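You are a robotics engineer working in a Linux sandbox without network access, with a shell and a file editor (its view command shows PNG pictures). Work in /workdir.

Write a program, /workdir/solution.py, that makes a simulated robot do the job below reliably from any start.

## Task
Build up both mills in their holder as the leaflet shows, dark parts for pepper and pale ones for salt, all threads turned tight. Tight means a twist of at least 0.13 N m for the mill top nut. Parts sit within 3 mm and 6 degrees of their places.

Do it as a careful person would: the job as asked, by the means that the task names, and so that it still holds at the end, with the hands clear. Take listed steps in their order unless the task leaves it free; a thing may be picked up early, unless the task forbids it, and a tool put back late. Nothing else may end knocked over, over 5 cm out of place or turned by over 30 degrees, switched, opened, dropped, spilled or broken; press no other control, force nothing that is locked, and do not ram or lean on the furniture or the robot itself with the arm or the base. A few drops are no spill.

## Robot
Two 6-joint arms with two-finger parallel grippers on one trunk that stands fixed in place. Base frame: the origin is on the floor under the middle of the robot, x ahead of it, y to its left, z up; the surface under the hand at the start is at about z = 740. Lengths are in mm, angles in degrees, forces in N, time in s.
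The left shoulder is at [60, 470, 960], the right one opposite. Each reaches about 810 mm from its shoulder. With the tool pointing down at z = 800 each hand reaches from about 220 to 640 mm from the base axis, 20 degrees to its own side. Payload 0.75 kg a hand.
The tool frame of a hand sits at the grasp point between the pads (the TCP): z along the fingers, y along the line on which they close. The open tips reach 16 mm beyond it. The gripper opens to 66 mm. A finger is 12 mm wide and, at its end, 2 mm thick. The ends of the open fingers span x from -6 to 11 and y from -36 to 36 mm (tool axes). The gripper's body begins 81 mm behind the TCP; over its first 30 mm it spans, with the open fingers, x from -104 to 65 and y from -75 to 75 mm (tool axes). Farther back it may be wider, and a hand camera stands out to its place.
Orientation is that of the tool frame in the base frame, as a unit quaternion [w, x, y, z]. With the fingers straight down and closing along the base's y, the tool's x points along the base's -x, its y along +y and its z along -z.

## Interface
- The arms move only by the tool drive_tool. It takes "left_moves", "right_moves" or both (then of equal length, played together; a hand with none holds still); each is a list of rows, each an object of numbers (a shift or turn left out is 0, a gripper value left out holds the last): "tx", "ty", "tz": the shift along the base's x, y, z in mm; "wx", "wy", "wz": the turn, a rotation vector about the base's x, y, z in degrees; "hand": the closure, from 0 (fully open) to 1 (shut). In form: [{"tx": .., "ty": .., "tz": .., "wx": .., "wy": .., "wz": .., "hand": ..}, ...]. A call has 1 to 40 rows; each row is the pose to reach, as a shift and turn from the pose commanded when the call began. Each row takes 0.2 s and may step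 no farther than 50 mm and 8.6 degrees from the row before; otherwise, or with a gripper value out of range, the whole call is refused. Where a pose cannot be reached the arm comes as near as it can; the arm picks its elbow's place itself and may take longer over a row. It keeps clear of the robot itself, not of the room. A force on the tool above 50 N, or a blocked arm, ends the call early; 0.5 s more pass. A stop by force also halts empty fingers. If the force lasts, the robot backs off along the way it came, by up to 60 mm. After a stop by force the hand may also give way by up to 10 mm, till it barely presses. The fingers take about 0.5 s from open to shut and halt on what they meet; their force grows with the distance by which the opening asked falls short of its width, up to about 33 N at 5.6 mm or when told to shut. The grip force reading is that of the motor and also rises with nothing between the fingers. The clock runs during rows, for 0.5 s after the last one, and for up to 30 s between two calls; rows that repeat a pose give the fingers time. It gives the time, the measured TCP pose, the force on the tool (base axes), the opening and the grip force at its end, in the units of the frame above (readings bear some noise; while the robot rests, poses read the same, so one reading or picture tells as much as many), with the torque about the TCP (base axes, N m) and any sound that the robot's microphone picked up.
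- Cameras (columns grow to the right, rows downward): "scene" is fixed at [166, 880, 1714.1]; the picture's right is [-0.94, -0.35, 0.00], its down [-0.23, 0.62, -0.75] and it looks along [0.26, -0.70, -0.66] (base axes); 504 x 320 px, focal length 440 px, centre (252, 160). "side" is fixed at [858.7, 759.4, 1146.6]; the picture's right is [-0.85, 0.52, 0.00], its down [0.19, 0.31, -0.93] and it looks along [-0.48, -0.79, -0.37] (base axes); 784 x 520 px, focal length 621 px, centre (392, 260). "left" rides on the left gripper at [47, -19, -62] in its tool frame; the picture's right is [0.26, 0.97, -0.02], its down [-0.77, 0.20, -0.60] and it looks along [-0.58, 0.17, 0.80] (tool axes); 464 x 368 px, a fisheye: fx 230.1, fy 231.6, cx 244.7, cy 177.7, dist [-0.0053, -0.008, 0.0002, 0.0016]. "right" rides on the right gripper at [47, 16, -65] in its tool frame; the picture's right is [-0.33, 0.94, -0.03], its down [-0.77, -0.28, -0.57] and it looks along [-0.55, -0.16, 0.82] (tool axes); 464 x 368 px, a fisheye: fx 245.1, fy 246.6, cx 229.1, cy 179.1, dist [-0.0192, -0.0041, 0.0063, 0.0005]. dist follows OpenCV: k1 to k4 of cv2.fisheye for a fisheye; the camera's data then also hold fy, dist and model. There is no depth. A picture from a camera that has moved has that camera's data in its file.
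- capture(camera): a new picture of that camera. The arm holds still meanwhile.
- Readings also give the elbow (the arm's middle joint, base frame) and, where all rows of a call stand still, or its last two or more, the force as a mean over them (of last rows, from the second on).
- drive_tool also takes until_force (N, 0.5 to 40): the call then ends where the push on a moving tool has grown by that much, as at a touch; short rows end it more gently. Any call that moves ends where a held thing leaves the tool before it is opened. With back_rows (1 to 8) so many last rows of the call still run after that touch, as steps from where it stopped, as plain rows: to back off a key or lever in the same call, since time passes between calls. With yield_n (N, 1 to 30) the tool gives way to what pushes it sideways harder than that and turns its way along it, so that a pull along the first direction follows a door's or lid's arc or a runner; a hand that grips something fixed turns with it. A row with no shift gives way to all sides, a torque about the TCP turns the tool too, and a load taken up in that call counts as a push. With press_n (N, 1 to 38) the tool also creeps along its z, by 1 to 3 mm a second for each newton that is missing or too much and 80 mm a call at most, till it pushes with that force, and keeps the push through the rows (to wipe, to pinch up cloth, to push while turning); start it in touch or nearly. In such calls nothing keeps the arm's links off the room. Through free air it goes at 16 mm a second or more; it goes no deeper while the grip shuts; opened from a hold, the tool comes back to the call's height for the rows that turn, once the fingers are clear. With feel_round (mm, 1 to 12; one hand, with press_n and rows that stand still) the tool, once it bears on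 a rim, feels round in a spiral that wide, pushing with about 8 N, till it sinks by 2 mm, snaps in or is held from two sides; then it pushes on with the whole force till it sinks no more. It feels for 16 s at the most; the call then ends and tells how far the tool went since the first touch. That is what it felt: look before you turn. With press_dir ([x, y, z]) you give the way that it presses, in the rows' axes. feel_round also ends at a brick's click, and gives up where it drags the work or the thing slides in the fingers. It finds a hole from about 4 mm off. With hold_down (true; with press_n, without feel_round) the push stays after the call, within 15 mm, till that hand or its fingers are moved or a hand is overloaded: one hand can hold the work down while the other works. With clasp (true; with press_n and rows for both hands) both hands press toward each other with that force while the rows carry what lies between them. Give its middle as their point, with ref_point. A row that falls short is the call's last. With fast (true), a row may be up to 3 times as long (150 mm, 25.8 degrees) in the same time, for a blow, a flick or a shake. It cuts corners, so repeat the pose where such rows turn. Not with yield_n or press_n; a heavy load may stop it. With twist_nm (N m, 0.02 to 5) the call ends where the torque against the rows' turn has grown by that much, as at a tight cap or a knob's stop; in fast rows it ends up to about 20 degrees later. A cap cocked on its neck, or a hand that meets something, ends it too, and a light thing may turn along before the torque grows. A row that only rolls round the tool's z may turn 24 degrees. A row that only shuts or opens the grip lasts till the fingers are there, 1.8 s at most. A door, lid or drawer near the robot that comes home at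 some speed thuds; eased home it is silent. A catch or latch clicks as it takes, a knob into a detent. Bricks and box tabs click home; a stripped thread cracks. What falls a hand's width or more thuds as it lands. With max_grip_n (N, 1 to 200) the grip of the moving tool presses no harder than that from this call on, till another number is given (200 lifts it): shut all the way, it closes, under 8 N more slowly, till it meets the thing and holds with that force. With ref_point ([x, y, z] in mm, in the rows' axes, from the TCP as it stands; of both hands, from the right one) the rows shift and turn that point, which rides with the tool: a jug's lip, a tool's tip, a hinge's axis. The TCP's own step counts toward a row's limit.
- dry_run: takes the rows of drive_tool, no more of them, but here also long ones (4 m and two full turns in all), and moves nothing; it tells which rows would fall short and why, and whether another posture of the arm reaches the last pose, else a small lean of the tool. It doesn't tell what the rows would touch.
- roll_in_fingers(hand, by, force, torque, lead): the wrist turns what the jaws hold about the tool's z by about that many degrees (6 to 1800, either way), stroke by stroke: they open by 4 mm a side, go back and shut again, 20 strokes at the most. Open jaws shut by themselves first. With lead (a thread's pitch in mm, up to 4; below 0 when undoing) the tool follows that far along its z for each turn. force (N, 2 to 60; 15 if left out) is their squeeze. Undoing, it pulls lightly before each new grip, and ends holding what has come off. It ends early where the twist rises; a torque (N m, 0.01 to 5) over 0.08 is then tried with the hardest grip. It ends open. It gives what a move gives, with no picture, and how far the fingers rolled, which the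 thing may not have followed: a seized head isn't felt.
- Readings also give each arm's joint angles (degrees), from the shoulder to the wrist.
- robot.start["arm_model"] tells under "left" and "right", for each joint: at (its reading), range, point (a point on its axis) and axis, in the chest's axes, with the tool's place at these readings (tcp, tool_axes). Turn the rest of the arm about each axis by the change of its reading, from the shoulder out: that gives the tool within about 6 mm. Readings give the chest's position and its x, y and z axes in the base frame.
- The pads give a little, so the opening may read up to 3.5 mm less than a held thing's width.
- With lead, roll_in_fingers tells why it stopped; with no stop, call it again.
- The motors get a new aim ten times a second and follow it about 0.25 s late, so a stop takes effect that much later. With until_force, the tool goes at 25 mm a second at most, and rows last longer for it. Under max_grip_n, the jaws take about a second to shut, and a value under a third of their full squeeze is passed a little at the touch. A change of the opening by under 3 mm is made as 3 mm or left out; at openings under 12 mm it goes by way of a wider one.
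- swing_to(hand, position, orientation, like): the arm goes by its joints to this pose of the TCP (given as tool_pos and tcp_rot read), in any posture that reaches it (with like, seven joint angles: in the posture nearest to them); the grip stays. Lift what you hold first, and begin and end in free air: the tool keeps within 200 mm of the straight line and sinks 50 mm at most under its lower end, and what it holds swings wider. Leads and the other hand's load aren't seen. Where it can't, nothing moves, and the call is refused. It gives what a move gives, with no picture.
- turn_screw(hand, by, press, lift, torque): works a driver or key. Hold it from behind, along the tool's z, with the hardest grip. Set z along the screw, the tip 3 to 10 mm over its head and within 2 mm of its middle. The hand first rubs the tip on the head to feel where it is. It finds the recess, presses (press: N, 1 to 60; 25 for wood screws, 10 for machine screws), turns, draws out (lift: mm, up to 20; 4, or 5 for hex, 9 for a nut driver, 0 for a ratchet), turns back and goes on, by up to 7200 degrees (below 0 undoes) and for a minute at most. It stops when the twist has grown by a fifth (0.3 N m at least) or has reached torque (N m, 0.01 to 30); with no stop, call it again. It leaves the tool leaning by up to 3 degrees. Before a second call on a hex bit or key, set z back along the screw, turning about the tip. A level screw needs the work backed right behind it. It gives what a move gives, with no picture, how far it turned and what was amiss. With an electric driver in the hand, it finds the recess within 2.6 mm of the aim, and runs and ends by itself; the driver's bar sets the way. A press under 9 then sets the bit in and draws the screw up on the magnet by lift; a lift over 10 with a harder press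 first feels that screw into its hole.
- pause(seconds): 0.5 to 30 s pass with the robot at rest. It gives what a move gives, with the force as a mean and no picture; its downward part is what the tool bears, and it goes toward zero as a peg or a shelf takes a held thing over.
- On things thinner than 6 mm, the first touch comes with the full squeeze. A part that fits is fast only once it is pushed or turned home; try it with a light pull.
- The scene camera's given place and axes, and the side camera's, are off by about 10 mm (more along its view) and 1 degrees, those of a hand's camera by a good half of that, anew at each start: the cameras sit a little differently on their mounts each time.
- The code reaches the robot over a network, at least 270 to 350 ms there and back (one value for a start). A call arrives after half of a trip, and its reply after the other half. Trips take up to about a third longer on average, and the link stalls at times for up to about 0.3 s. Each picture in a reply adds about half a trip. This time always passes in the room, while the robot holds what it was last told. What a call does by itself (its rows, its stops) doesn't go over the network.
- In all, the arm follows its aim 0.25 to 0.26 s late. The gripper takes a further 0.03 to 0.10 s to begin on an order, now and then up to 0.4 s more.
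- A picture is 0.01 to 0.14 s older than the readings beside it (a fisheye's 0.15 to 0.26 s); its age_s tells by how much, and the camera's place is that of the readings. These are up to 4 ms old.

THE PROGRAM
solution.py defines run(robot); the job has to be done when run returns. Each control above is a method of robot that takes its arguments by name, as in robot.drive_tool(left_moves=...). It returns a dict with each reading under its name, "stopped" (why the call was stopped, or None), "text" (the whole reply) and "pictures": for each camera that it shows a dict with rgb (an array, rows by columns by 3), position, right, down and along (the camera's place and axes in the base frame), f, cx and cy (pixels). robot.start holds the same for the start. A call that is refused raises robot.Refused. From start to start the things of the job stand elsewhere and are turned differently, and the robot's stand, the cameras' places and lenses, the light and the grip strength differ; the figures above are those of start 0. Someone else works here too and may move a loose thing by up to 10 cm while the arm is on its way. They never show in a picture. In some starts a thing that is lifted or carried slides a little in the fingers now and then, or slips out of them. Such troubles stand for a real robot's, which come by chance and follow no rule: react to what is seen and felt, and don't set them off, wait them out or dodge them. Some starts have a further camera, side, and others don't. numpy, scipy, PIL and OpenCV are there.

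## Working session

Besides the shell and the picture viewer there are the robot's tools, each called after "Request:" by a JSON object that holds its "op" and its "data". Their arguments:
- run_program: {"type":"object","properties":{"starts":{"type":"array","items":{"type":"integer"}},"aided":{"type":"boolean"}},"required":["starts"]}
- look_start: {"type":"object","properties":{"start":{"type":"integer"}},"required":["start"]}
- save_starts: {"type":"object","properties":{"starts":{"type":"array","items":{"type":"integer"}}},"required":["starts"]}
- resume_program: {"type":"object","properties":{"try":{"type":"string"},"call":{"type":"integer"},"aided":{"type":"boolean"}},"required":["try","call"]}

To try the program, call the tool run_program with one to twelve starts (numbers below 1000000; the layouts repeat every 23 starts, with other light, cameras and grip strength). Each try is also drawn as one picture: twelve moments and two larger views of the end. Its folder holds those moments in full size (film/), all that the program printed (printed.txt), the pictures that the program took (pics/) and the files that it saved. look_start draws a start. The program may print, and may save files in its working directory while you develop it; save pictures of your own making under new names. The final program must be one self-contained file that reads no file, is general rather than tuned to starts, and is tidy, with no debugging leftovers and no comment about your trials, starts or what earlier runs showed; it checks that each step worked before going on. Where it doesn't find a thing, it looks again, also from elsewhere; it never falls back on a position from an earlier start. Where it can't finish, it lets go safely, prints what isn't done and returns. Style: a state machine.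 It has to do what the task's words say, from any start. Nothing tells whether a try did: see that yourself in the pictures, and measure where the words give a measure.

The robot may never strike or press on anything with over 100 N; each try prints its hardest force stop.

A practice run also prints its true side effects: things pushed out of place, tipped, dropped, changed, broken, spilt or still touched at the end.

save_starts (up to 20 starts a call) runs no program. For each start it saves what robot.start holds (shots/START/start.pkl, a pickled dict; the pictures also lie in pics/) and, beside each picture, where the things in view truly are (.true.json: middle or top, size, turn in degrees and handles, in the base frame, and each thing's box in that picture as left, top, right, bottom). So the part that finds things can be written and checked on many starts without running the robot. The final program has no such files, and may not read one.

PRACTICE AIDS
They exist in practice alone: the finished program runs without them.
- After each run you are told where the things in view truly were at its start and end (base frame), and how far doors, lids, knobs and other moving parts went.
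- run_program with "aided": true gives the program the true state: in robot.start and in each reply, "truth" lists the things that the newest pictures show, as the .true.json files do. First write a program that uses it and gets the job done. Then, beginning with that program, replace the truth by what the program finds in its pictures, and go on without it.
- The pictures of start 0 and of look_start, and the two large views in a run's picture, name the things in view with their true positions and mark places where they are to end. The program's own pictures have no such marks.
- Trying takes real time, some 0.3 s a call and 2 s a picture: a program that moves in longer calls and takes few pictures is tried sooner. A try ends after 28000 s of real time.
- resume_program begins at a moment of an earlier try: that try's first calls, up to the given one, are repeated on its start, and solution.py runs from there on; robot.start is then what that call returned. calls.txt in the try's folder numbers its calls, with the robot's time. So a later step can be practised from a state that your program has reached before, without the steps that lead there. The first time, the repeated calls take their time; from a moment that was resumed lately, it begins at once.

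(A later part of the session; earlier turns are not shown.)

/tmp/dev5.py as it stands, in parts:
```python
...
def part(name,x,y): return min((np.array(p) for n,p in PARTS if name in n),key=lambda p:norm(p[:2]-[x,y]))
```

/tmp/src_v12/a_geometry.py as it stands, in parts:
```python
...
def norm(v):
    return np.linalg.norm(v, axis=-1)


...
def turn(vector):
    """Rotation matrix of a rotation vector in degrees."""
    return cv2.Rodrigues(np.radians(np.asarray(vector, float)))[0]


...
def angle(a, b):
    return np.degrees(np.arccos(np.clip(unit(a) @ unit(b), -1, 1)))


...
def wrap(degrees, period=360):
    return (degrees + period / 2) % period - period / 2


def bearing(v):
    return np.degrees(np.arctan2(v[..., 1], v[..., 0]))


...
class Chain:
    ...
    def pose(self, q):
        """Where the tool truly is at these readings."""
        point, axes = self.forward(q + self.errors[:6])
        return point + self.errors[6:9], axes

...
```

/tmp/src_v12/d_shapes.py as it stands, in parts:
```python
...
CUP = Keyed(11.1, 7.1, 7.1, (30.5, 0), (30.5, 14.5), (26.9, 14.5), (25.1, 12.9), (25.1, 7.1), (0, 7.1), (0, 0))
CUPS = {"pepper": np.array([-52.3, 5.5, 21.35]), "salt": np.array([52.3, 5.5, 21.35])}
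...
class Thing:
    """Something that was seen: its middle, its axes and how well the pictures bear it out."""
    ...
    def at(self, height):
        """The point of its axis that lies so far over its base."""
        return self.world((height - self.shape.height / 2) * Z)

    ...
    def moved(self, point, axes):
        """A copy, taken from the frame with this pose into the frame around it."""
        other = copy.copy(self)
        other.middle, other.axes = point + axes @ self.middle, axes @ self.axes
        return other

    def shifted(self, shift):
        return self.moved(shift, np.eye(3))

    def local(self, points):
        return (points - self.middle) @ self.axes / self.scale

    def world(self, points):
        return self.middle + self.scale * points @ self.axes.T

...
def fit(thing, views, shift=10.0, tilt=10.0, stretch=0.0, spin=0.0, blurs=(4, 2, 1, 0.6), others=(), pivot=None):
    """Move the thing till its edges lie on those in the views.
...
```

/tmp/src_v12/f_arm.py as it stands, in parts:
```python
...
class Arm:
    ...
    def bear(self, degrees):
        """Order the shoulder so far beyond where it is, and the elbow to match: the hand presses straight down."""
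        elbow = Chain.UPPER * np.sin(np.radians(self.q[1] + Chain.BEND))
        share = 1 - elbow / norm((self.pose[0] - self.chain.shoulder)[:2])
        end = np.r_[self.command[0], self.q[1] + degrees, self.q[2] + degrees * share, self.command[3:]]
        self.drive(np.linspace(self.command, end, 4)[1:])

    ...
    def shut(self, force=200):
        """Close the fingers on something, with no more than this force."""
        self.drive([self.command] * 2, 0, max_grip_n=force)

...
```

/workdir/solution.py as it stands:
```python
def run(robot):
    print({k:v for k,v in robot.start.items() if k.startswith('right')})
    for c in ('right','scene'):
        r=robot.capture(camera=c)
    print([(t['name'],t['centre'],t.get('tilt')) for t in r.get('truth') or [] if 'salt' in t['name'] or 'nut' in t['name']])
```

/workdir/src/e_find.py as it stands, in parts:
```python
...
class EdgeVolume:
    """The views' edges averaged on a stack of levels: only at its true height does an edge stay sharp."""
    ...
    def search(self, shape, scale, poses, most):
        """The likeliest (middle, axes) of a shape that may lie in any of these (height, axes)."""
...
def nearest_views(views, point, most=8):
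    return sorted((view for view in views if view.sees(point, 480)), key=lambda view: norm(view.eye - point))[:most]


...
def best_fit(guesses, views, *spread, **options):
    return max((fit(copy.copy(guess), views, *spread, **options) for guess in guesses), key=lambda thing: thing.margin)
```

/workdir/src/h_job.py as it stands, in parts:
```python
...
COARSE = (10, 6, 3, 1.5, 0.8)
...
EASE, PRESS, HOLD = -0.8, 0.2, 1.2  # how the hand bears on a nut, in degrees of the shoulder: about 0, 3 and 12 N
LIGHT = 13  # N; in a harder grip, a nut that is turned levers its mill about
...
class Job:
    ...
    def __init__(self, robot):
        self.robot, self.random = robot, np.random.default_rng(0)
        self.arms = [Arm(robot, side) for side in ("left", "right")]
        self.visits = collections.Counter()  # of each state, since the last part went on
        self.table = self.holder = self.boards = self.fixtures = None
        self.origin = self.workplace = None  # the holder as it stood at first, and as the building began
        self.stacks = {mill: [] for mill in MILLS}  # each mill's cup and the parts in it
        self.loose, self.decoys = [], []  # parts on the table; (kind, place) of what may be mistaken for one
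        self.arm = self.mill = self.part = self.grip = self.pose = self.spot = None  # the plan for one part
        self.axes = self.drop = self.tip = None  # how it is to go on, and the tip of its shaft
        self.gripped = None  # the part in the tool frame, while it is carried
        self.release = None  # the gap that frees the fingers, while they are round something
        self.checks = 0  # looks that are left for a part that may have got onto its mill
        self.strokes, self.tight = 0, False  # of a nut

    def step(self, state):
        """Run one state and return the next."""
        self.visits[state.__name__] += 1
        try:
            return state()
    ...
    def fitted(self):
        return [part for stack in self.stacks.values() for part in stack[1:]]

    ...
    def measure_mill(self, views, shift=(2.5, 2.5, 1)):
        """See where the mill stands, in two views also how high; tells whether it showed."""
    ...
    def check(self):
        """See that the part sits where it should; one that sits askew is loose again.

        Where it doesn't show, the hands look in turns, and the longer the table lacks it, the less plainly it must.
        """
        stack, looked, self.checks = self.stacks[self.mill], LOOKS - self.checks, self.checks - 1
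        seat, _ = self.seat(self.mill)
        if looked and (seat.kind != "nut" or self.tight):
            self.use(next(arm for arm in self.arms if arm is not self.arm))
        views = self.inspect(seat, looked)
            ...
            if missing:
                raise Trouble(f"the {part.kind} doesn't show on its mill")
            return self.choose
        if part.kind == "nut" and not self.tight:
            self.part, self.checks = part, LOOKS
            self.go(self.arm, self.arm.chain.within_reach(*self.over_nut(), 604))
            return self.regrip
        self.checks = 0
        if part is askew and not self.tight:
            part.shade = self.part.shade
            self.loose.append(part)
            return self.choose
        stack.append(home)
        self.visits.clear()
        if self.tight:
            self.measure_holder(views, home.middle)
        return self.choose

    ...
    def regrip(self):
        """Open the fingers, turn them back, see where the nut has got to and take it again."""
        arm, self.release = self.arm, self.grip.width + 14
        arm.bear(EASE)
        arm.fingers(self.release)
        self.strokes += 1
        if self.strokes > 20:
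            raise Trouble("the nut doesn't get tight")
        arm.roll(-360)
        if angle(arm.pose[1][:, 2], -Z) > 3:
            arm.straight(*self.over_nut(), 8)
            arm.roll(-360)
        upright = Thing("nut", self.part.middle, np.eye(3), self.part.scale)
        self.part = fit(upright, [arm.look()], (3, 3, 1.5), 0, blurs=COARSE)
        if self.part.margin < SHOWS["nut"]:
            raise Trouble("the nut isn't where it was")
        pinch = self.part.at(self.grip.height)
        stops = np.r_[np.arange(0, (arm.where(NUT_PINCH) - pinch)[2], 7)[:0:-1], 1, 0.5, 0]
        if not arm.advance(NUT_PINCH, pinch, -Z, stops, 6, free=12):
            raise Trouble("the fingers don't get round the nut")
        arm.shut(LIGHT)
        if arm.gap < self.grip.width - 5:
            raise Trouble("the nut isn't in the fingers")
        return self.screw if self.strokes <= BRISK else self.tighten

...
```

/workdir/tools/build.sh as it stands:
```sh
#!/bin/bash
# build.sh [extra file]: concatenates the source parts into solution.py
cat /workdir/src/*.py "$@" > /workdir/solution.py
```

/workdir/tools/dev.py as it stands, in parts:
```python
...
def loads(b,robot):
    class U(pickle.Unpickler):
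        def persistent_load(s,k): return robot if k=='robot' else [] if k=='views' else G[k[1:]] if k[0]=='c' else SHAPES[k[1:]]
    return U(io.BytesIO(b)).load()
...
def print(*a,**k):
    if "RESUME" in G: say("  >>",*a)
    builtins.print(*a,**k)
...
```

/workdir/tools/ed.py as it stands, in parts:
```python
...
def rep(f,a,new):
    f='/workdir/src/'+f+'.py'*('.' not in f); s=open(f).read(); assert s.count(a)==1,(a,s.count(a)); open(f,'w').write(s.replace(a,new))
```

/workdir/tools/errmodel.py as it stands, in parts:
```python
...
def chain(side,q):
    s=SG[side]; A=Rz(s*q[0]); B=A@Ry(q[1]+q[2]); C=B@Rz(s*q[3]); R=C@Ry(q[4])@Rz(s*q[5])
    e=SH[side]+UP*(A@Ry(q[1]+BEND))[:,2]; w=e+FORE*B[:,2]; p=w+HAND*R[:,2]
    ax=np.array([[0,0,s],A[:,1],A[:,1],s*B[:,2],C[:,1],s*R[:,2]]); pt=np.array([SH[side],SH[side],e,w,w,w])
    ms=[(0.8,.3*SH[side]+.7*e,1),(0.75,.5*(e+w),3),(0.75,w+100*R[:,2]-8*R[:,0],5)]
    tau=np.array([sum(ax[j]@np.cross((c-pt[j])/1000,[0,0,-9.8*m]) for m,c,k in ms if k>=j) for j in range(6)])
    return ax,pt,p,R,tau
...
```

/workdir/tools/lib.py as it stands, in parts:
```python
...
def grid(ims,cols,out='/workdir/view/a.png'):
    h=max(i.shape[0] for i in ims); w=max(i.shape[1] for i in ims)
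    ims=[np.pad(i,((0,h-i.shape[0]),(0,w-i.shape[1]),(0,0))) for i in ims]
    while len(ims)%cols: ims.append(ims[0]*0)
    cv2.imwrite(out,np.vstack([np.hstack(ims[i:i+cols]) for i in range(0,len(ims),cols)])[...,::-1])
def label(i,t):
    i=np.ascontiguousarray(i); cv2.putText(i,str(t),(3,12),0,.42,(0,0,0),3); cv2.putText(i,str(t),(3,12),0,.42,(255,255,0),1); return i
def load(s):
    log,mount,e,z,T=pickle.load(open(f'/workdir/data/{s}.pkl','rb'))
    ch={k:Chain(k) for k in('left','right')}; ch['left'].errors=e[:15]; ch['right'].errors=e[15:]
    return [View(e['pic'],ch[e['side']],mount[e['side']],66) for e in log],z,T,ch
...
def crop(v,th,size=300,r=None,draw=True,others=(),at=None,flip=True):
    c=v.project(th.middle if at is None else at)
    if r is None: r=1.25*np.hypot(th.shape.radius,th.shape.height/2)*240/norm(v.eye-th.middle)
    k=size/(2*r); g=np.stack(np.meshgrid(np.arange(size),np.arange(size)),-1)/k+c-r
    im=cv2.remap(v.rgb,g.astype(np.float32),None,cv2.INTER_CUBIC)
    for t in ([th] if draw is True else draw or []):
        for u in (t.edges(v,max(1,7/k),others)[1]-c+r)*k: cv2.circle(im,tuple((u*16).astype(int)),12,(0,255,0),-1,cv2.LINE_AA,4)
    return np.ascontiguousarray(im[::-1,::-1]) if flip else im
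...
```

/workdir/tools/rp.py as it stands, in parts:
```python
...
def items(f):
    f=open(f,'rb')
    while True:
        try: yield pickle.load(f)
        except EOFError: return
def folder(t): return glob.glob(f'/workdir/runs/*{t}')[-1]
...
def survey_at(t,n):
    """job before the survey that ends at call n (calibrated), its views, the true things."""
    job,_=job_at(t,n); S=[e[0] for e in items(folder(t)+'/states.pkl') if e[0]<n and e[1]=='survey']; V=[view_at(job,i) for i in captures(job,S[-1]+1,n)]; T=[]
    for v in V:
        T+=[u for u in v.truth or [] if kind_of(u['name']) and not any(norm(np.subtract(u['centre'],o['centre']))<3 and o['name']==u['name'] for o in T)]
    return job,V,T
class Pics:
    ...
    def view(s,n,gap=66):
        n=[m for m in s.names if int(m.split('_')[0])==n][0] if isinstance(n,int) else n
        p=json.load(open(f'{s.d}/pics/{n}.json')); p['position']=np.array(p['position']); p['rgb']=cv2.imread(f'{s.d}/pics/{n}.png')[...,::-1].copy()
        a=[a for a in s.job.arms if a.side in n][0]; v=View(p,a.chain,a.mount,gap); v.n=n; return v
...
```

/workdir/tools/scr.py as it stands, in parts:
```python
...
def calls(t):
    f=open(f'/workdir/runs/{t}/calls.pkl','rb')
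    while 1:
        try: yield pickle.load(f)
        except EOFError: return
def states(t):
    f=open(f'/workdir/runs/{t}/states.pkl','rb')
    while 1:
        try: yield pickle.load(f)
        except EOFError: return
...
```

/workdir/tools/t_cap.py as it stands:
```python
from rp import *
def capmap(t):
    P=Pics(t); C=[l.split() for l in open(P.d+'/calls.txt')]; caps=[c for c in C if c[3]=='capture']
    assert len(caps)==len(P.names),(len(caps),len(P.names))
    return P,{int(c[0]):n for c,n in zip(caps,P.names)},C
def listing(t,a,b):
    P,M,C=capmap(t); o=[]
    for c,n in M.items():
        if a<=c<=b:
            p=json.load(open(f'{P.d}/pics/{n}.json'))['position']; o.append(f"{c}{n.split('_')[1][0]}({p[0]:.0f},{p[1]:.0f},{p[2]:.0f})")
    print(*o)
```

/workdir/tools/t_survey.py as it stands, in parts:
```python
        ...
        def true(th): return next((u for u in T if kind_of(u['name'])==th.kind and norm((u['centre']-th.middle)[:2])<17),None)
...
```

View /workdir/view/a.png

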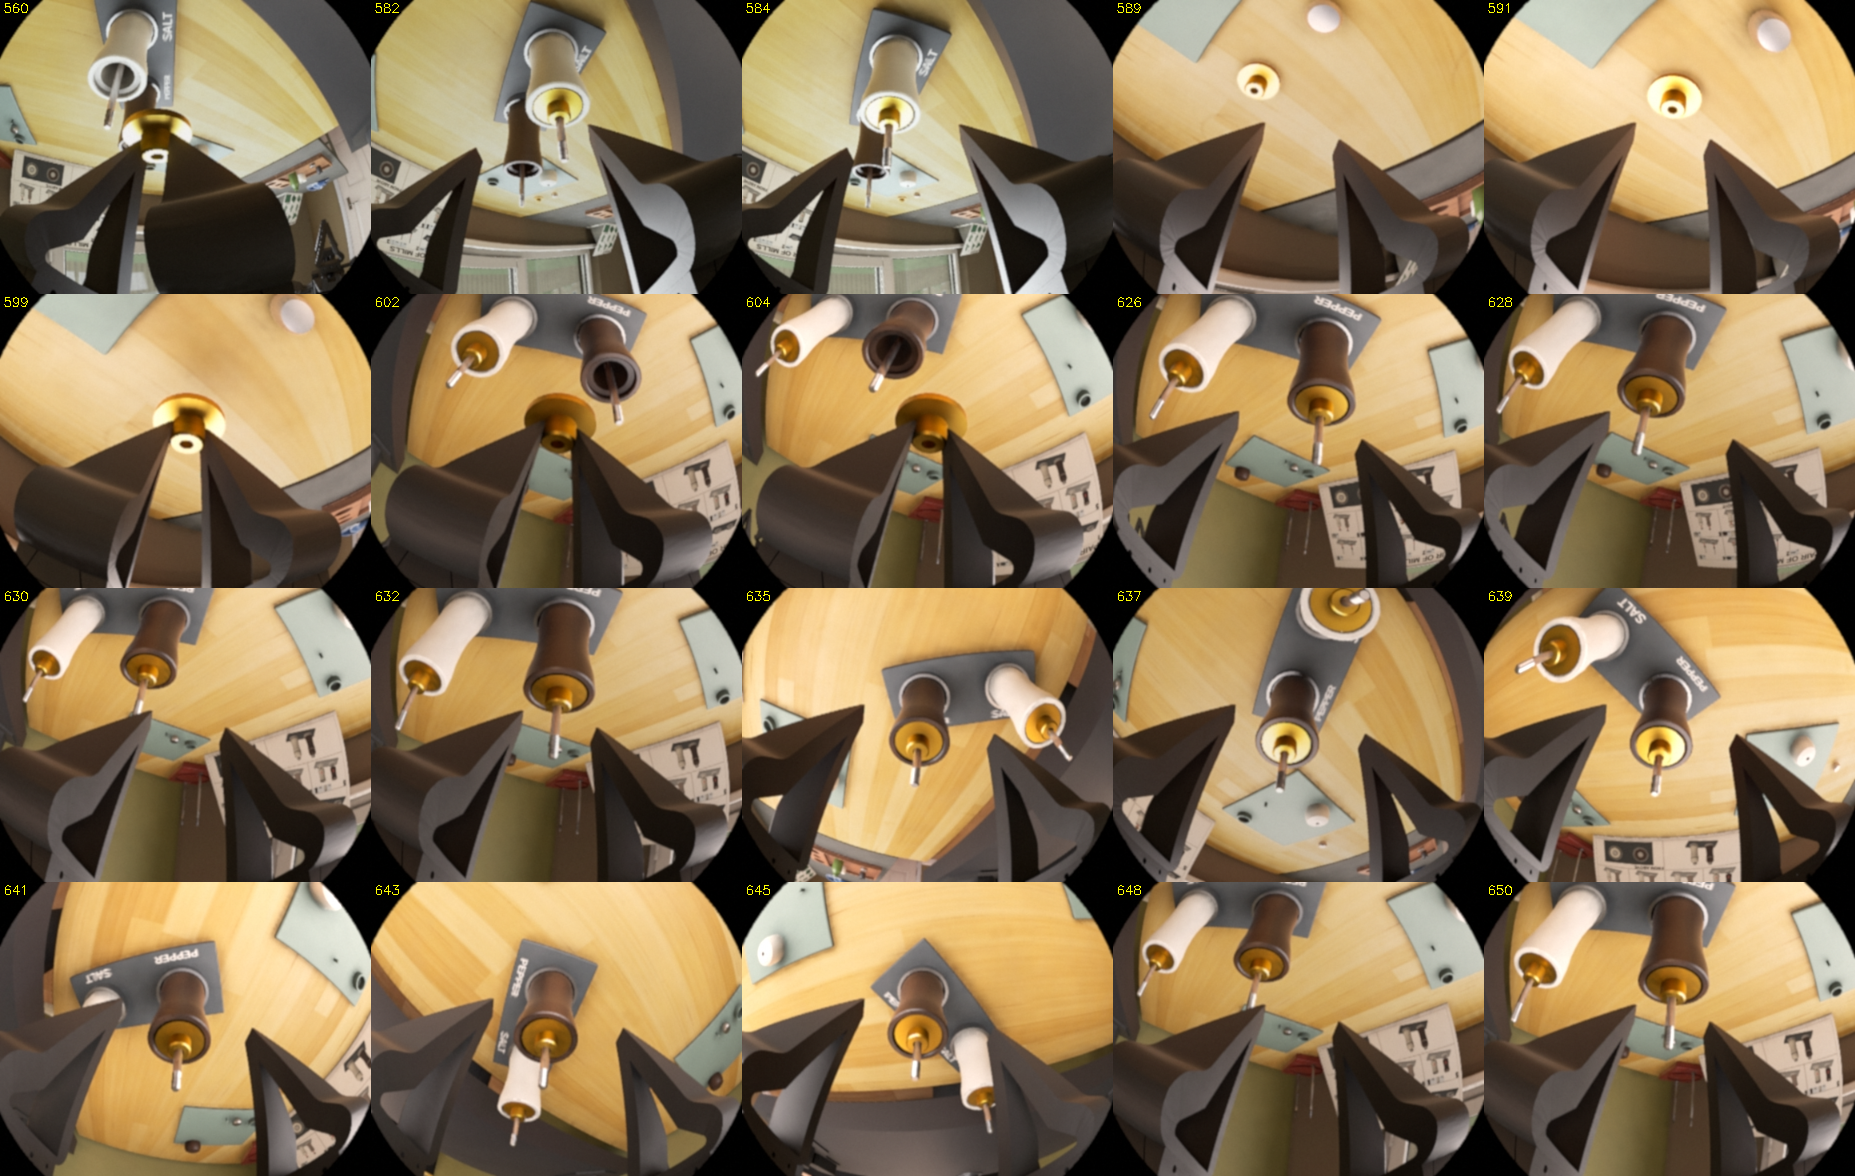

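```bash
cd /workdir/tools; ./build.sh; grep -n '"nut"' -A3 ../src/d_shapes.py | head -20; ls ../runs/057_start109/pics | tail -4; ./py <<'E'
from t_cap import *
P,M,C=capmap('055_start109'); ims=[]; prev=np.array([371,-18,921.])
for c,n in M.items():
    if 1045<=c<=1292:
        v=P.view(n,38); p,A=v.chain.pose(v.q)
        nut=fit(Thing('nut',prev,np.eye(3),1.045),[v],(3,3,1.5),0,blurs=COARSE); prev=nut.middle
        print(c,'pinch',p+A@NUT_PINCH,'nut pinch',nut.at(10),'m %.2f'%nut.margin,'tool tilt %.1f'%angle(A[:,2],-Z),v.q)
        ims.append(label(crop(v,nut,300,r=70),str(c)))
P.d=folder('057_start109'); n=[os.path.basename(f)[:-4] for f in sorted(glob.glob(P.d+'/pics/*right.png'),key=lambda f:int(os.path.basename(f).split('_')[0]))][-1]
v=P.view(n,23.7); p,A=v.chain.pose(v.q); nut=fit(Thing('nut',p+A@NUT_PINCH,np.eye(3),1.045),[v],(3,3,3),0,blurs=COARSE)
print(n,'pinch',p+A@NUT_PINCH,'nut pinch',nut.at(10),nut.margin,v.q); ims.append(crop(v,nut,300,r=70))
grid(ims,5)
E
```

```text
127:    "nut": Turned((6, 0), (6, 3.2), (11.2, 6.2), (11.9, 9), (11.8, 11.7), (11, 14.7), (9.6, 17.6),
128-                  (0, 17.6), (0, 10), (3.3, 10), (3.3, 0)),
129-    "collar": Turned((6, 0), (6, 3.2), (3.3, 3.2), (3.3, 0)),
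130-}
1354_right.json
1354_right.png
1355_scene.json
1355_scene.png
1047 pinch [381.6 -12.  918.5] nut pinch [372.4 -22.7 922.1] m 0.10 tool tilt 1.3 [  54.1   45.8   43.1    1.4   92.5 -167.9]
1057 pinch [380.4 -16.2 920.2] nut pinch [373.1 -22.1 922.2] m 0.09 tool tilt 1.3 [  54.    46.1   42.     1.3   94.5 -167.8]
1067 pinch [379.2 -18.7 916. ] nut pinch [374.  -21.4 921.9] m 0.09 tool tilt 2.0 [  53.9   46.3   42.5    1.4   94.8 -167.7]
1077 pinch [379.2 -17.1 913.9] nut pinch [374.1 -21.9 921.8] m 0.09 tool tilt 2.3 [  54.    47.2   41.3    1.5   95.4 -167.9]
1087 pinch [379.7 -17.5 918.4] nut pinch [374.  -21.3 921.7] m 0.09 tool tilt 2.4 [  54.    47.4   40.     1.4   96.6 -167.8]
1138 pinch [379.3 -15.3 925.6] nut pinch [375.  -22.2 921.8] m 0.08 tool tilt 1.5 [  54.1   46.5   40.4    1.4   96.  -167.7]
1190 pinch [380.2 -19.4 923.1] nut pinch [379.6 -19.  920.2] m 0.37 tool tilt 1.4 [  53.8   45.4   42.9    1.4   94.6 -168. ]
1241 pinch [379.1 -20.5 921.3] nut pinch [376.8 -21.1 919.2] m 0.33 tool tilt 1.4 [  53.9   44.8   44.3    1.3   93.8 -167.5]
1292 pinch [376.3 -21.5 924.6] nut pinch [379.9 -23.4 919. ] m 0.05 tool tilt 1.3 [  54.    43.8   45.5    1.4   93.4 -167.7]
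1354_right pinch [375.4 -20.9 922.9] nut pinch [375.2 -20.9 921.3] 0.32603343191705986 [ 54.   43.9  45.8   1.7  93.1 165.7]
```

View /workdir/view/a.png

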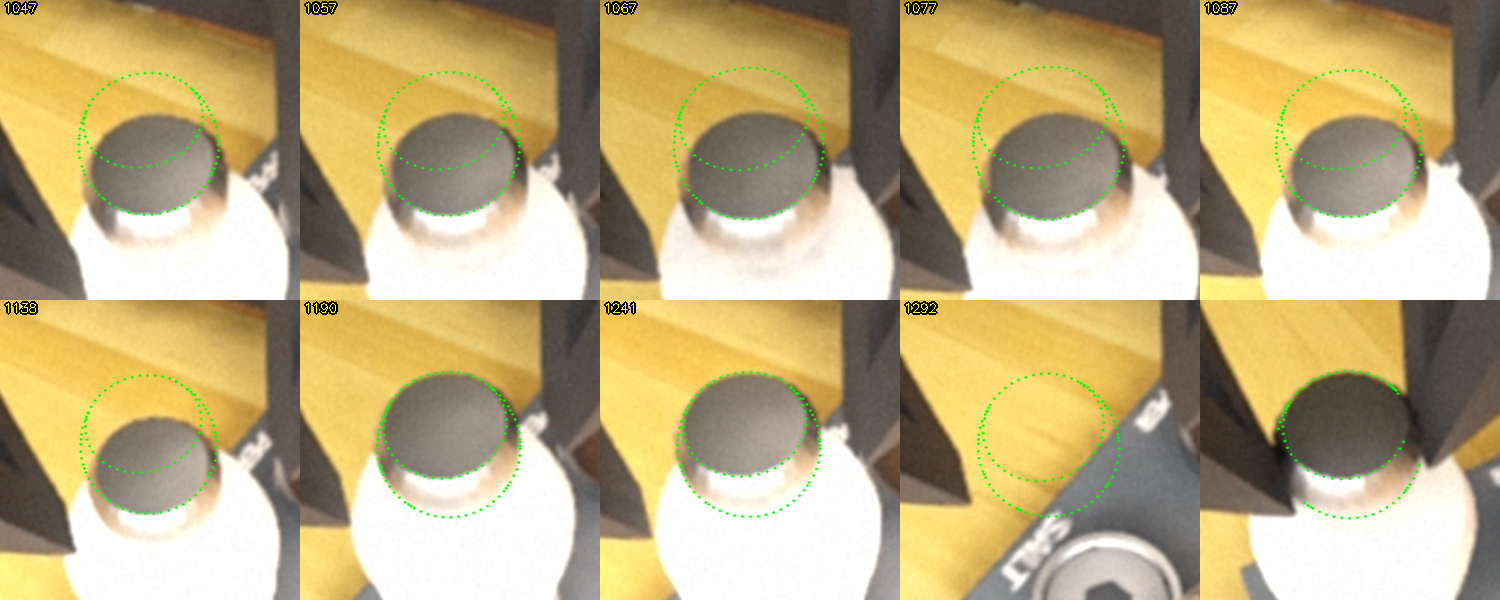

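```bash
cd /workdir/tools; ./py <<'E'
from t_cap import *
P,M,C=capmap('055_start109')
for c,n in M.items():
    if 1045<=c<=1241 or 790<c<990:
        v=P.view(n,38); p,A=v.chain.pose(v.q)
        if abs(v.q[5])<160: continue
        nut=best_fit([Thing('nut',p+A@NUT_PINCH+d*Z,np.eye(3),1.045) for d in(-8,0,8)],[v],(5,5,5),0,blurs=COARSE)
        head=fit(Thing('head',nut.middle-29*Z,np.eye(3),1.045),[v],(2,2,4),0,blurs=COARSE,others=[nut])
        print(c,n[-5:],'pinch',p+A@NUT_PINCH,'nut pinch',nut.at(10),'m %.2f'%nut.margin,'head',head.middle,'%.2f'%head.margin,v.q[1:3])
E
./py <<'E'
# hand height change during each run_down in dev runs
for t in sorted(glob.glob('/workdir/runs/05[1-4]*/calls.pkl')):
    d=os.path.dirname(t); S=list(items(d+'/states.pkl')); C={c[0]:{k:v for k,v in c[3].items() if k!='pictures'} for c in items(t)}; o=[]
    for (n,name,b),(m,nx,_) in zip(S,S[1:]):
        if name=='run_down':
            s=loads(b,None).arm.side
            try: o.append(f"{m-n}:{C[m][s+'_tool_pos'][2]-C[n][s+'_tool_pos'][2]:.1f}")
            except KeyError: pass
    print(d[14:],*o)
E
```

```text
792 _left pinch [278.9   5.7 925.2] nut pinch [278.6   4.9 926.6] m 0.42 head [277.6   5.9 890.7] 0.25 [33.1 64.7]
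794 _left pinch [279.    5.2 925.9] nut pinch [278.6   4.3 927.3] m 0.42 head [277.7   5.5 890.3] 0.27 [33.2 64.5]
799 _left pinch [280.4   4.4 927.5] nut pinch [274.3   8.1 923. ] m 0.43 head [274.6   8.3 888.8] 0.42 [33.3 64.1]
809 _left pinch [274.7   7.5 921.9] nut pinch [273.7   8.2 921.7] m 0.41 head [274.1   8.5 888.6] 0.37 [33.7 64.4]
819 _left pinch [274.6   5.4 921. ] nut pinch [273.9   7.8 921.1] m 0.43 head [274.1   7.2 888.5] 0.36 [34.2 63.7]
829 _left pinch [274.9   6.  920.3] nut pinch [273.9   8.1 920. ] m 0.44 head [273.8   7.7 888.5] 0.38 [34.8 62.8]
841 _left pinch [275.    5.2 940.1] nut pinch [273.8   8.4 919.1] m 0.41 head [273.8   8.7 888.5] 0.41 [32.5 63. ]
894 _left pinch [276.7   8.9 918.1] nut pinch [274.3   8.7 918.2] m 0.42 head [274.8   9.  888.8] 0.39 [33.3 65.8]
945 _left pinch [275.6   5.2 919.3] nut pinch [273.9   8.4 916.9] m 0.43 head [274.3   7.7 888.3] 0.37 [33.7 64.8]
988 _left pinch [273.2   9.5 915. ] nut pinch [273.9   8.4 916.7] m 0.38 head [273.8   9.2 888.5] 0.37 [34.1 65. ]
1047 right pinch [381.6 -12.  918.5] nut pinch [377.9 -18.2 919.3] m 0.35 head [380.2 -16.3 889.6] 0.24 [45.8 43.1]
1057 right pinch [380.4 -16.2 920.2] nut pinch [378.  -18.3 918.6] m 0.39 head [380.3 -16.3 889.2] 0.24 [46.1 42. ]
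1067 right pinch [379.2 -18.7 916. ] nut pinch [378.9 -18.  917.7] m 0.36 head [380.7 -15.8 888.9] 0.25 [46.3 42.5]
1077 right pinch [379.2 -17.1 913.9] nut pinch [378.6 -18.3 916.7] m 0.35 head [380.7 -15.9 889.2] 0.23 [47.2 41.3]
1087 right pinch [379.7 -17.5 918.4] nut pinch [378.  -18.3 915.7] m 0.35 head [380.5 -15.8 889.9] 0.23 [47.4 40. ]
1138 right pinch [379.3 -15.3 925.6] nut pinch [378.3 -19.6 914.8] m 0.36 head [380.9 -17.8 889.9] 0.25 [46.5 40.4]
1190 right pinch [380.2 -19.4 923.1] nut pinch [379.5 -19.1 920. ] m 0.38 head [381.9 -17.4 890.9] 0.27 [45.4 42.9]
1241 right pinch [379.1 -20.5 921.3] nut pinch [376.6 -21.3 918.6] m 0.34 head [379.7 -17.9 890.7] 0.22 [44.8 44.3]
051_start100
051_start101
051_start18
051_start23
051_start307
051_start31
051_start54
051_start8
052_start100 38:-2.2 38:-2.8 32:-2.7 38:-1.3 38:-1.8 38:-2.2 33:-1.6
052_start105 38:-3.2 9:-0.6 38:-2.2 10:-0.4
052_start19 22:-3.2 27:-2.9 8:-0.1 10:-0.1 8:-0.1
052_start23 15:-3.0 3:0.0 8:0.0 10:0.1 17:-2.6 14:-0.2 6:-0.2 22:-4.4 13:-2.1 24:-0.4 17:-2.8 13:-0.2 31:-1.5
052_start27 23:-3.0 13:0.1 8:-0.3 8:0.0 7:0.2 3:-0.1 38:-4.2 25:-1.7
052_start31 38:-3.4 38:-2.8 30:-3.1 38:-5.1 38:-3.9 32:-3.6
052_start6 38:-4.9 27:-3.6 38:-3.5 30:-2.7
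052_start8 38:-2.3 38:-2.7 31:-2.6 38:-3.7 38:-3.0 28:-2.7
053_start105 38:-0.8 10:-0.2 38:-0.5 11:0.3
053_start106 19:2.4 19:-0.2
053_start19 38:0.1 28:-0.6 16:-0.3 38:0.2 28:-0.7
053_start22 24:-0.6 25:-0.8 2:0.0
053_start23 38:-0.2 38:-2.7 28:-3.2 2:0.0 38:-0.6 38:-1.3 19:-0.2
053_start27 38:1.5 18:-0.6 37:-0.3 38:-0.3
053_start31
053_start44 38:0.1 38:6.0 38:-0.6 38:4.1 26:-1.0
054_start27 25:-0.3
```

```bash
cd /workdir/tools; python3 - <<'E'
from ed import *
rep('h_job.py','''        arm.shut(LIGHT)
        while arm.can_roll''','''        arm.shut(LIGHT)
        arm.bear(PRESS)
        while arm.can_roll''')
rep('h_job.py','if self.strokes > 20:','if self.strokes > 26:')
E
./py <<'E'
from t_cap import *
P,M,C=capmap('055_start111'); job=P.job; sc=.995; ims=[]
cup=Thing('cup',[366,37,job.table+21.5],np.eye(3),sc); job.mill='pepper'; st=job.stacks['pepper']; st.append(cup)
for k in range(4):
    s,_=job.seat('pepper'); s.buried={"shaft": 7, "ring": 3, "body": 10}.get(s.kind, -np.inf); st.append(s)
for pair in ([602,604],[626,628],[630,632],[635,637,639,641,643,645]):
    V=[P.view(M[c],62) for c in pair]
    seat,_=job.seat('pepper'); st.append(seat); ok=job.measure_mill(V); seat=st.pop()
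    b=fit(copy.copy(st[-1]),V,(2.5,2.5,3),0,blurs=COARSE,others=st[:-1])
    home = fit(copy.copy(seat), V, (1, 1, 0.4), 1, blurs=COARSE[2:], others=st, pivot=0)
    askew = fit(seat.shifted(4 * Z), V, 4, 6, blurs=COARSE, others=st, pivot=0)
    print(pair,ok,'body',st[-1].middle,b.middle,'%.2f'%b.margin,'seat',seat.middle,'home',home.middle,'%.2f'%home.margin,'askew',askew.middle,'%.2f tilt %.1f'%(askew.margin,askew.tilt))
    if pair[0] in(626,630): ims+=[crop(v,t,300,r=70) for v in V for t in(home,askew)]
grid(ims,4)
listing('055_start110',780,875); listing('055_start110',1130,1140); listing('055_start110',1330,1370)
E
```

```text
[602, 604] True body [367.8  35.2 804.3] [368.   34.9 804.1] 0.28 seat [367.8  35.2 856.2] home [369.9  36.2 856.5] 0.04 askew [367.5  39.8 864.5] 0.13 tilt 0.8
[626, 628] True body [368.9  33.6 802.1] [368.7  33.9 802.6] 0.19 seat [368.9  33.6 854. ] home [369.3  33.2 854.8] 0.16 askew [367.5  35.4 858.6] 0.21 tilt 10.6
[630, 632] True body [368.9  33.  802.6] [368.8  33.1 802.6] 0.22 seat [368.9  33.  854.4] home [369.2  33.5 855.3] 0.21 askew [368.   35.5 858. ] 0.22 tilt 11.0
[635, 637, 639, 641, 643, 645] True body [367.9  35.5 803.9] [367.9  35.5 803.8] 0.20 seat [367.9  35.5 855.7] home [368.4  34.6 856.6] 0.28 askew [368.4  34.6 856.7] 0.27 tilt 1.2
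785l(385,20,978) 795l(383,20,978) 844l(386,20,978) 857l(277,116,990) 859l(300,132,990) 862l(451,128,796) 875l(293,359,1042)
1131r(606,-416,1051) 1136r(307,-183,792)
1330r(612,-439,1053) 1332r(601,-411,1046) 1337r(545,-354,862) 1339r(566,-388,834) 1342r(636,-288,931) 1346r(634,-456,882) 1348r(664,-426,852) 1356r(669,-421,855) 1358r(384,-408,852)
```

View /workdir/view/a.png

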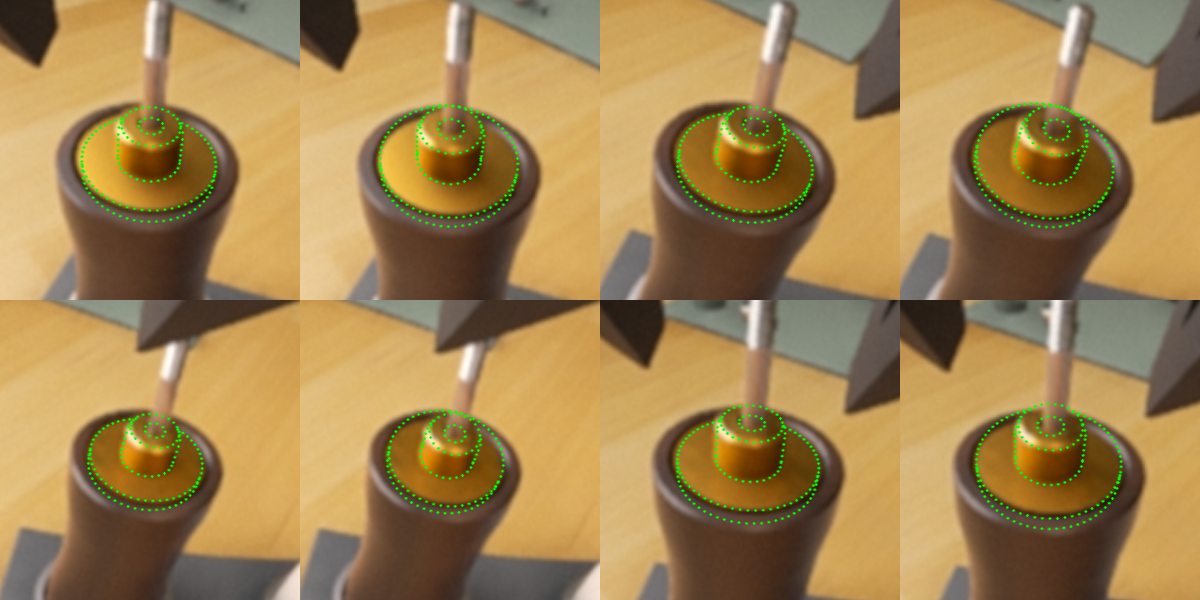

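```bash
cd /workdir/tools; python3 - <<'E'
from ed import *
rep('h_job.py','''        self.checks = 0
        if part is askew and not self.tight:
            part.shade = self.part.shade
            self.loose.append(part)
            return self.choose
        stack.append(home)
''','''        if part is askew and not self.tight:
            if not looked:
                return self.check
            part.shade = self.part.shade
            self.loose.append(part)
            return self.choose
        stack.append(home)
        self.checks = 0
''')
rep('h_job.py','one that sits askew is loose again.','one that sits askew at a second look is loose again.')
E
./py <<'E'
from t_cap import *
P,M,C=capmap('055_start110')
cs=[c for c in M if c in(795,844,857,859,862,1136)]+[c for c in M if 875<=c<=934 and norm(np.array(json.load(open(f'{P.d}/pics/{M[c]}.json'))['position'])[:2]-[335,12])<230]
grid([label(P.view(M[c]).rgb,str(c)) for c in cs[:12]],4)
E
```

```text
(no output)
```

View /workdir/view/a.png

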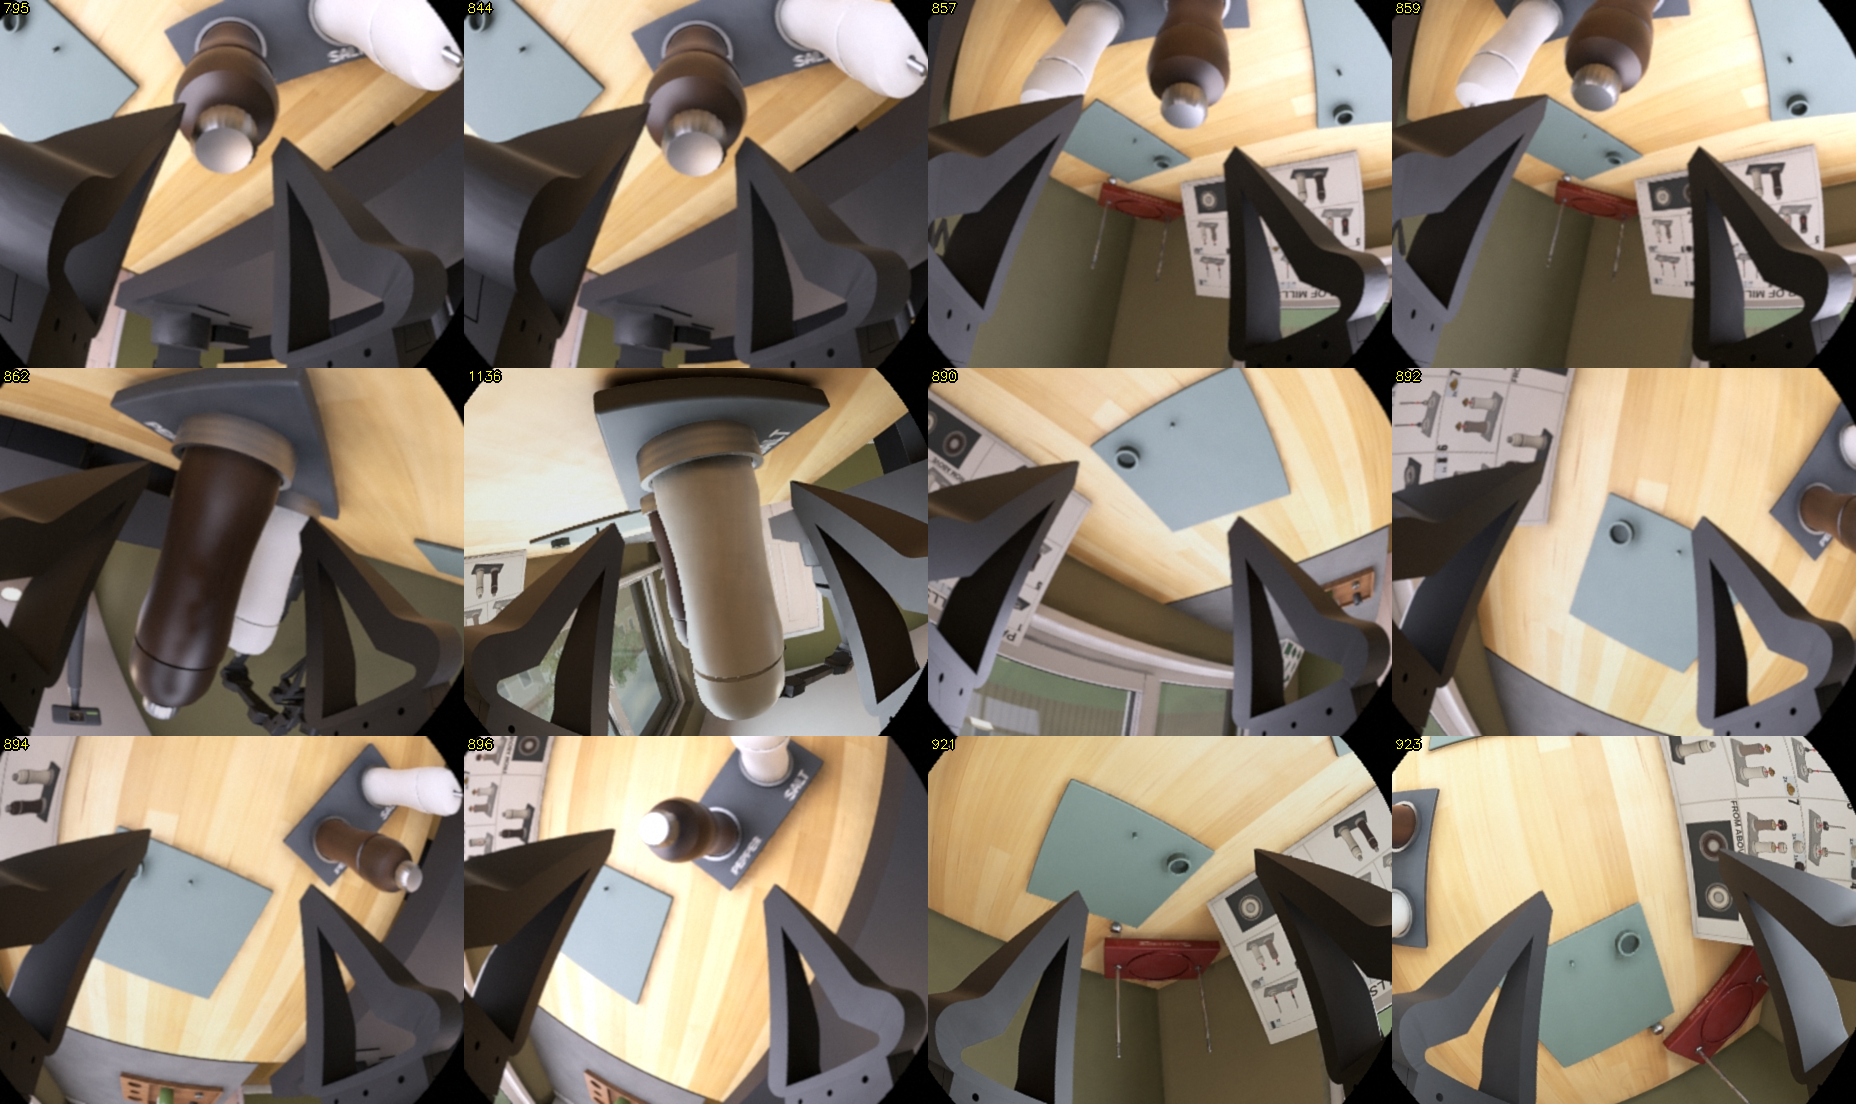

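```bash
cd /workdir/tools; sed -n '/^def fit/,$p' ../src/d_shapes.py; cat > t_flip.py <<'E'
from t_cap import *
import time
def trial(name,job,V,true):
    vol=EdgeVolume(V,job.table); before=job.holder; parts=job.fitted()
    cups=[m for m,_ in vol.search(CUP,1.01,[(21.5,np.eye(3))],8)]; o=[]
    for pepper,salt in itertools.permutations(cups,2):
        scale,axes=norm(salt-pepper)/104.6,turn(bearing(salt-pepper)*Z)
        if .9<scale<1.12:
            mid=(pepper+salt)/2-axes@[0,5.5,21.5]; h=Thing('holder',mid,axes,before.scale); near=nearest_views(V,mid,14)
            others=[p.moved(h.world(before.local(p.middle))-p.middle,np.eye(3)) for p in parts]
            if near:
                h=fit(h,near,3,0,spin=2,others=others)
                cm=[fit(Thing('cup',h.world(c),h.axes,h.scale),near,.7,0,blurs=(1.5,.8),others=others).margin for c in CUPS.values()]
                if h.margin>.06: o.append(f"[dyaw {wrap(bearing(h.axes[:,0])-true[1]):.0f} d {norm((h.middle-true[0])[:2]):.0f} m {h.margin:.2f} shift {norm((h.middle-mid)[:2]):.1f} cups {cm[0]:.2f} {cm[1]:.2f}]")
    print(name,len(parts),*o,flush=True)
cases=[]
for d in sorted(glob.glob('/workdir/runs/05[1-3]*/calls.pkl')+glob.glob('/workdir/runs/04[0128]*/calls.pkl')):
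    t=d.split('/')[-2]; L=[l.split() for l in open(folder(t)+'/dev.txt') if l[:1].isdigit()]
    c=[(int(a[3]),int(b[0])) for a,b in zip(L,L[1:]) if a[2]=='survey' and int(a[3])>=7]
    if c: cases.append((t,max(c,key=lambda x:x[0])[1]))
for t,n in cases[int(sys.argv[1])::2][-9:]:
    job,V,T=survey_at(t,n); h=[u for u in T if 'holder' in u['name']][0]
    trial(f'{t}:{n}',job,V,(np.array(h['centre']),h['yaw']))
E
export OMP_NUM_THREADS=1 OPENBLAS_NUM_THREADS=1; time (timeout 400 python3 t_flip.py 0 & timeout 400 python3 t_flip.py 1; wait)
```

```text
def fit(thing, views, shift=10.0, tilt=10.0, stretch=0.0, spin=0.0, blurs=(4, 2, 1, 0.6), others=(), pivot=None):
    """Move the thing till its edges lie on those in the views.

    shift (mm, along its own axes), tilt and spin (degrees) and stretch tell how far it may be off;
    pivot is the height on its axis that it tilts about.
    """
    spread = np.r_[np.ones(3) * shift, np.radians([tilt, tilt, spin]), stretch] + 1e-6
    total = np.zeros(7)
    pivot = thing.shape.height / 2 if pivot is None else pivot
    for blur in blurs:
        rows, peaks = [], []
        for view in views:
            points, uv, normal, gain = thing.edges(view, max(2, blur), others)
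            arm = points - thing.at(pivot)
            rows.append(np.c_[gain @ thing.axes, np.cross(arm, gain) @ thing.axes, (arm * gain).sum(1)])
            peaks.append(edge_peaks(view, uv, normal, max(5, int(2.5 * blur + 1))))
        slope, (offset, weight) = np.concatenate(rows), np.concatenate(peaks, 1)
        change = np.zeros(7)
        for _ in range(8):
            near = weight * np.exp(-0.5 * ((offset - (slope @ change)[:, None]) / blur) ** 2)
            share = near / (near.sum(1, keepdims=True) + 0.3) / blur ** 2 / 6
            information = slope.T * share.sum(1) @ slope + np.diag(spread ** -2.0)
            change = np.linalg.solve(information, slope.T @ (share * offset).sum(1) - total / spread ** 2)
        total += change
        place = thing.at(pivot) + thing.axes @ change[:3]
        thing.axes = thing.axes @ turn(np.degrees(change[3:6]))
        thing.middle = thing.middle + place - thing.at(pivot)
        thing.scale *= 1 + change[6]
    thing.margin = (near.sum() - weight.mean(1).sum() * 2.5 * blur) / (len(near) + 10)
    return thing
042_start36:594 7 [dyaw 177 d 12 m 0.12 shift 2.3 cups 0.13 0.17] [dyaw -1 d 3 m 0.24 shift 0.5 cups 0.25 0.20]
048_start100:1386 13 [dyaw -1 d 2 m 0.27 shift 0.2 cups 0.29 0.23] [dyaw 177 d 9 m 0.16 shift 2.2 cups 0.15 0.30]
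048_start105:514 7 [dyaw 177 d 12 m 0.11 shift 1.3 cups 0.23 0.18] [dyaw -1 d 3 m 0.27 shift 0.7 cups 0.27 0.24]
048_start106:990 14 [dyaw 0 d 1 m 0.38 shift 0.7 cups 0.30 0.30] [dyaw -180 d 10 m 0.24 shift 0.5 cups 0.31 0.32]
048_start19:1229 13 [dyaw 180 d 13 m 0.20 shift 0.4 cups 0.24 0.25] [dyaw -1 d 3 m 0.29 shift 0.2 cups 0.25 0.23]
048_start23:1167 13 [dyaw -0 d 2 m 0.29 shift 1.5 cups 0.29 0.25] [dyaw 177 d 8 m 0.15 shift 1.4 cups 0.25 0.28]
048_start6:591 7 [dyaw 0 d 1 m 0.22 shift 0.1 cups 0.22 0.20]
048_start27:973 13 [dyaw 0 d 4 m 0.30 shift 0.7 cups 0.28 0.24] [dyaw -179 d 0 m 0.13 shift 7.2 cups 0.08 0.11]
052_start105:1198 12 [dyaw -0 d 3 m 0.25 shift 1.0 cups 0.27 0.22] [dyaw 178 d 11 m 0.14 shift 1.4 cups 0.11 0.27]
052_start100:1349 13 [dyaw -1 d 3 m 0.26 shift 2.5 cups 0.28 0.24] [dyaw 178 d 8 m 0.14 shift 0.5 cups 0.12 0.27]
052_start27:638 8 [dyaw -0 d 3 m 0.29 shift 1.0 cups 0.28 0.23] [dyaw -180 d 1 m 0.14 shift 7.6 cups 0.11 0.10]
052_start19:880 9 [dyaw 0 d 3 m 0.30 shift 1.0 cups 0.26 0.22] [dyaw -180 d 7 m 0.08 shift 6.8 cups 0.08 0.09]
052_start8:1268 13 [dyaw -0 d 3 m 0.27 shift 1.2 cups 0.28 0.26] [dyaw 179 d 9 m 0.17 shift 0.2 cups 0.25 0.28]
052_start31:1460 13 [dyaw 177 d 7 m 0.11 shift 2.6 cups 0.11 0.25] [dyaw -1 d 2 m 0.27 shift 0.8 cups 0.25 0.18]
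053_start19:1233 13 [dyaw 0 d 3 m 0.29 shift 0.4 cups 0.28 0.25] [dyaw 178 d 6 m 0.14 shift 2.6 cups 0.08 0.28]
053_start105:1615 13 [dyaw -0 d 3 m 0.23 shift 2.8 cups 0.26 0.21] [dyaw 178 d 8 m 0.15 shift 1.5 cups 0.11 0.25]
053_start31:748 7 [dyaw 178 d 8 m 0.10 shift 2.1 cups 0.21 0.16] [dyaw -0 d 3 m 0.25 shift 0.4 cups 0.24 0.18]
053_start27:1255 14 [dyaw 179 d 8 m 0.13 shift 3.6 cups 0.14 0.20] [dyaw 0 d 3 m 0.29 shift 1.4 cups 0.26 0.23]
real	1m49.749s
user	3m27.160s
sys	0m2.672s
```

```bash
cd /workdir/tools; ./build.sh; cp -r ../src /tmp/src_v13; python3 -c "
import ast;ast.parse(open('/workdir/solution.py').read())"; python3 -m pyflakes ../solution.py 2>&1 | head -3
```

```text
python3.13: No module named pyflakes
```

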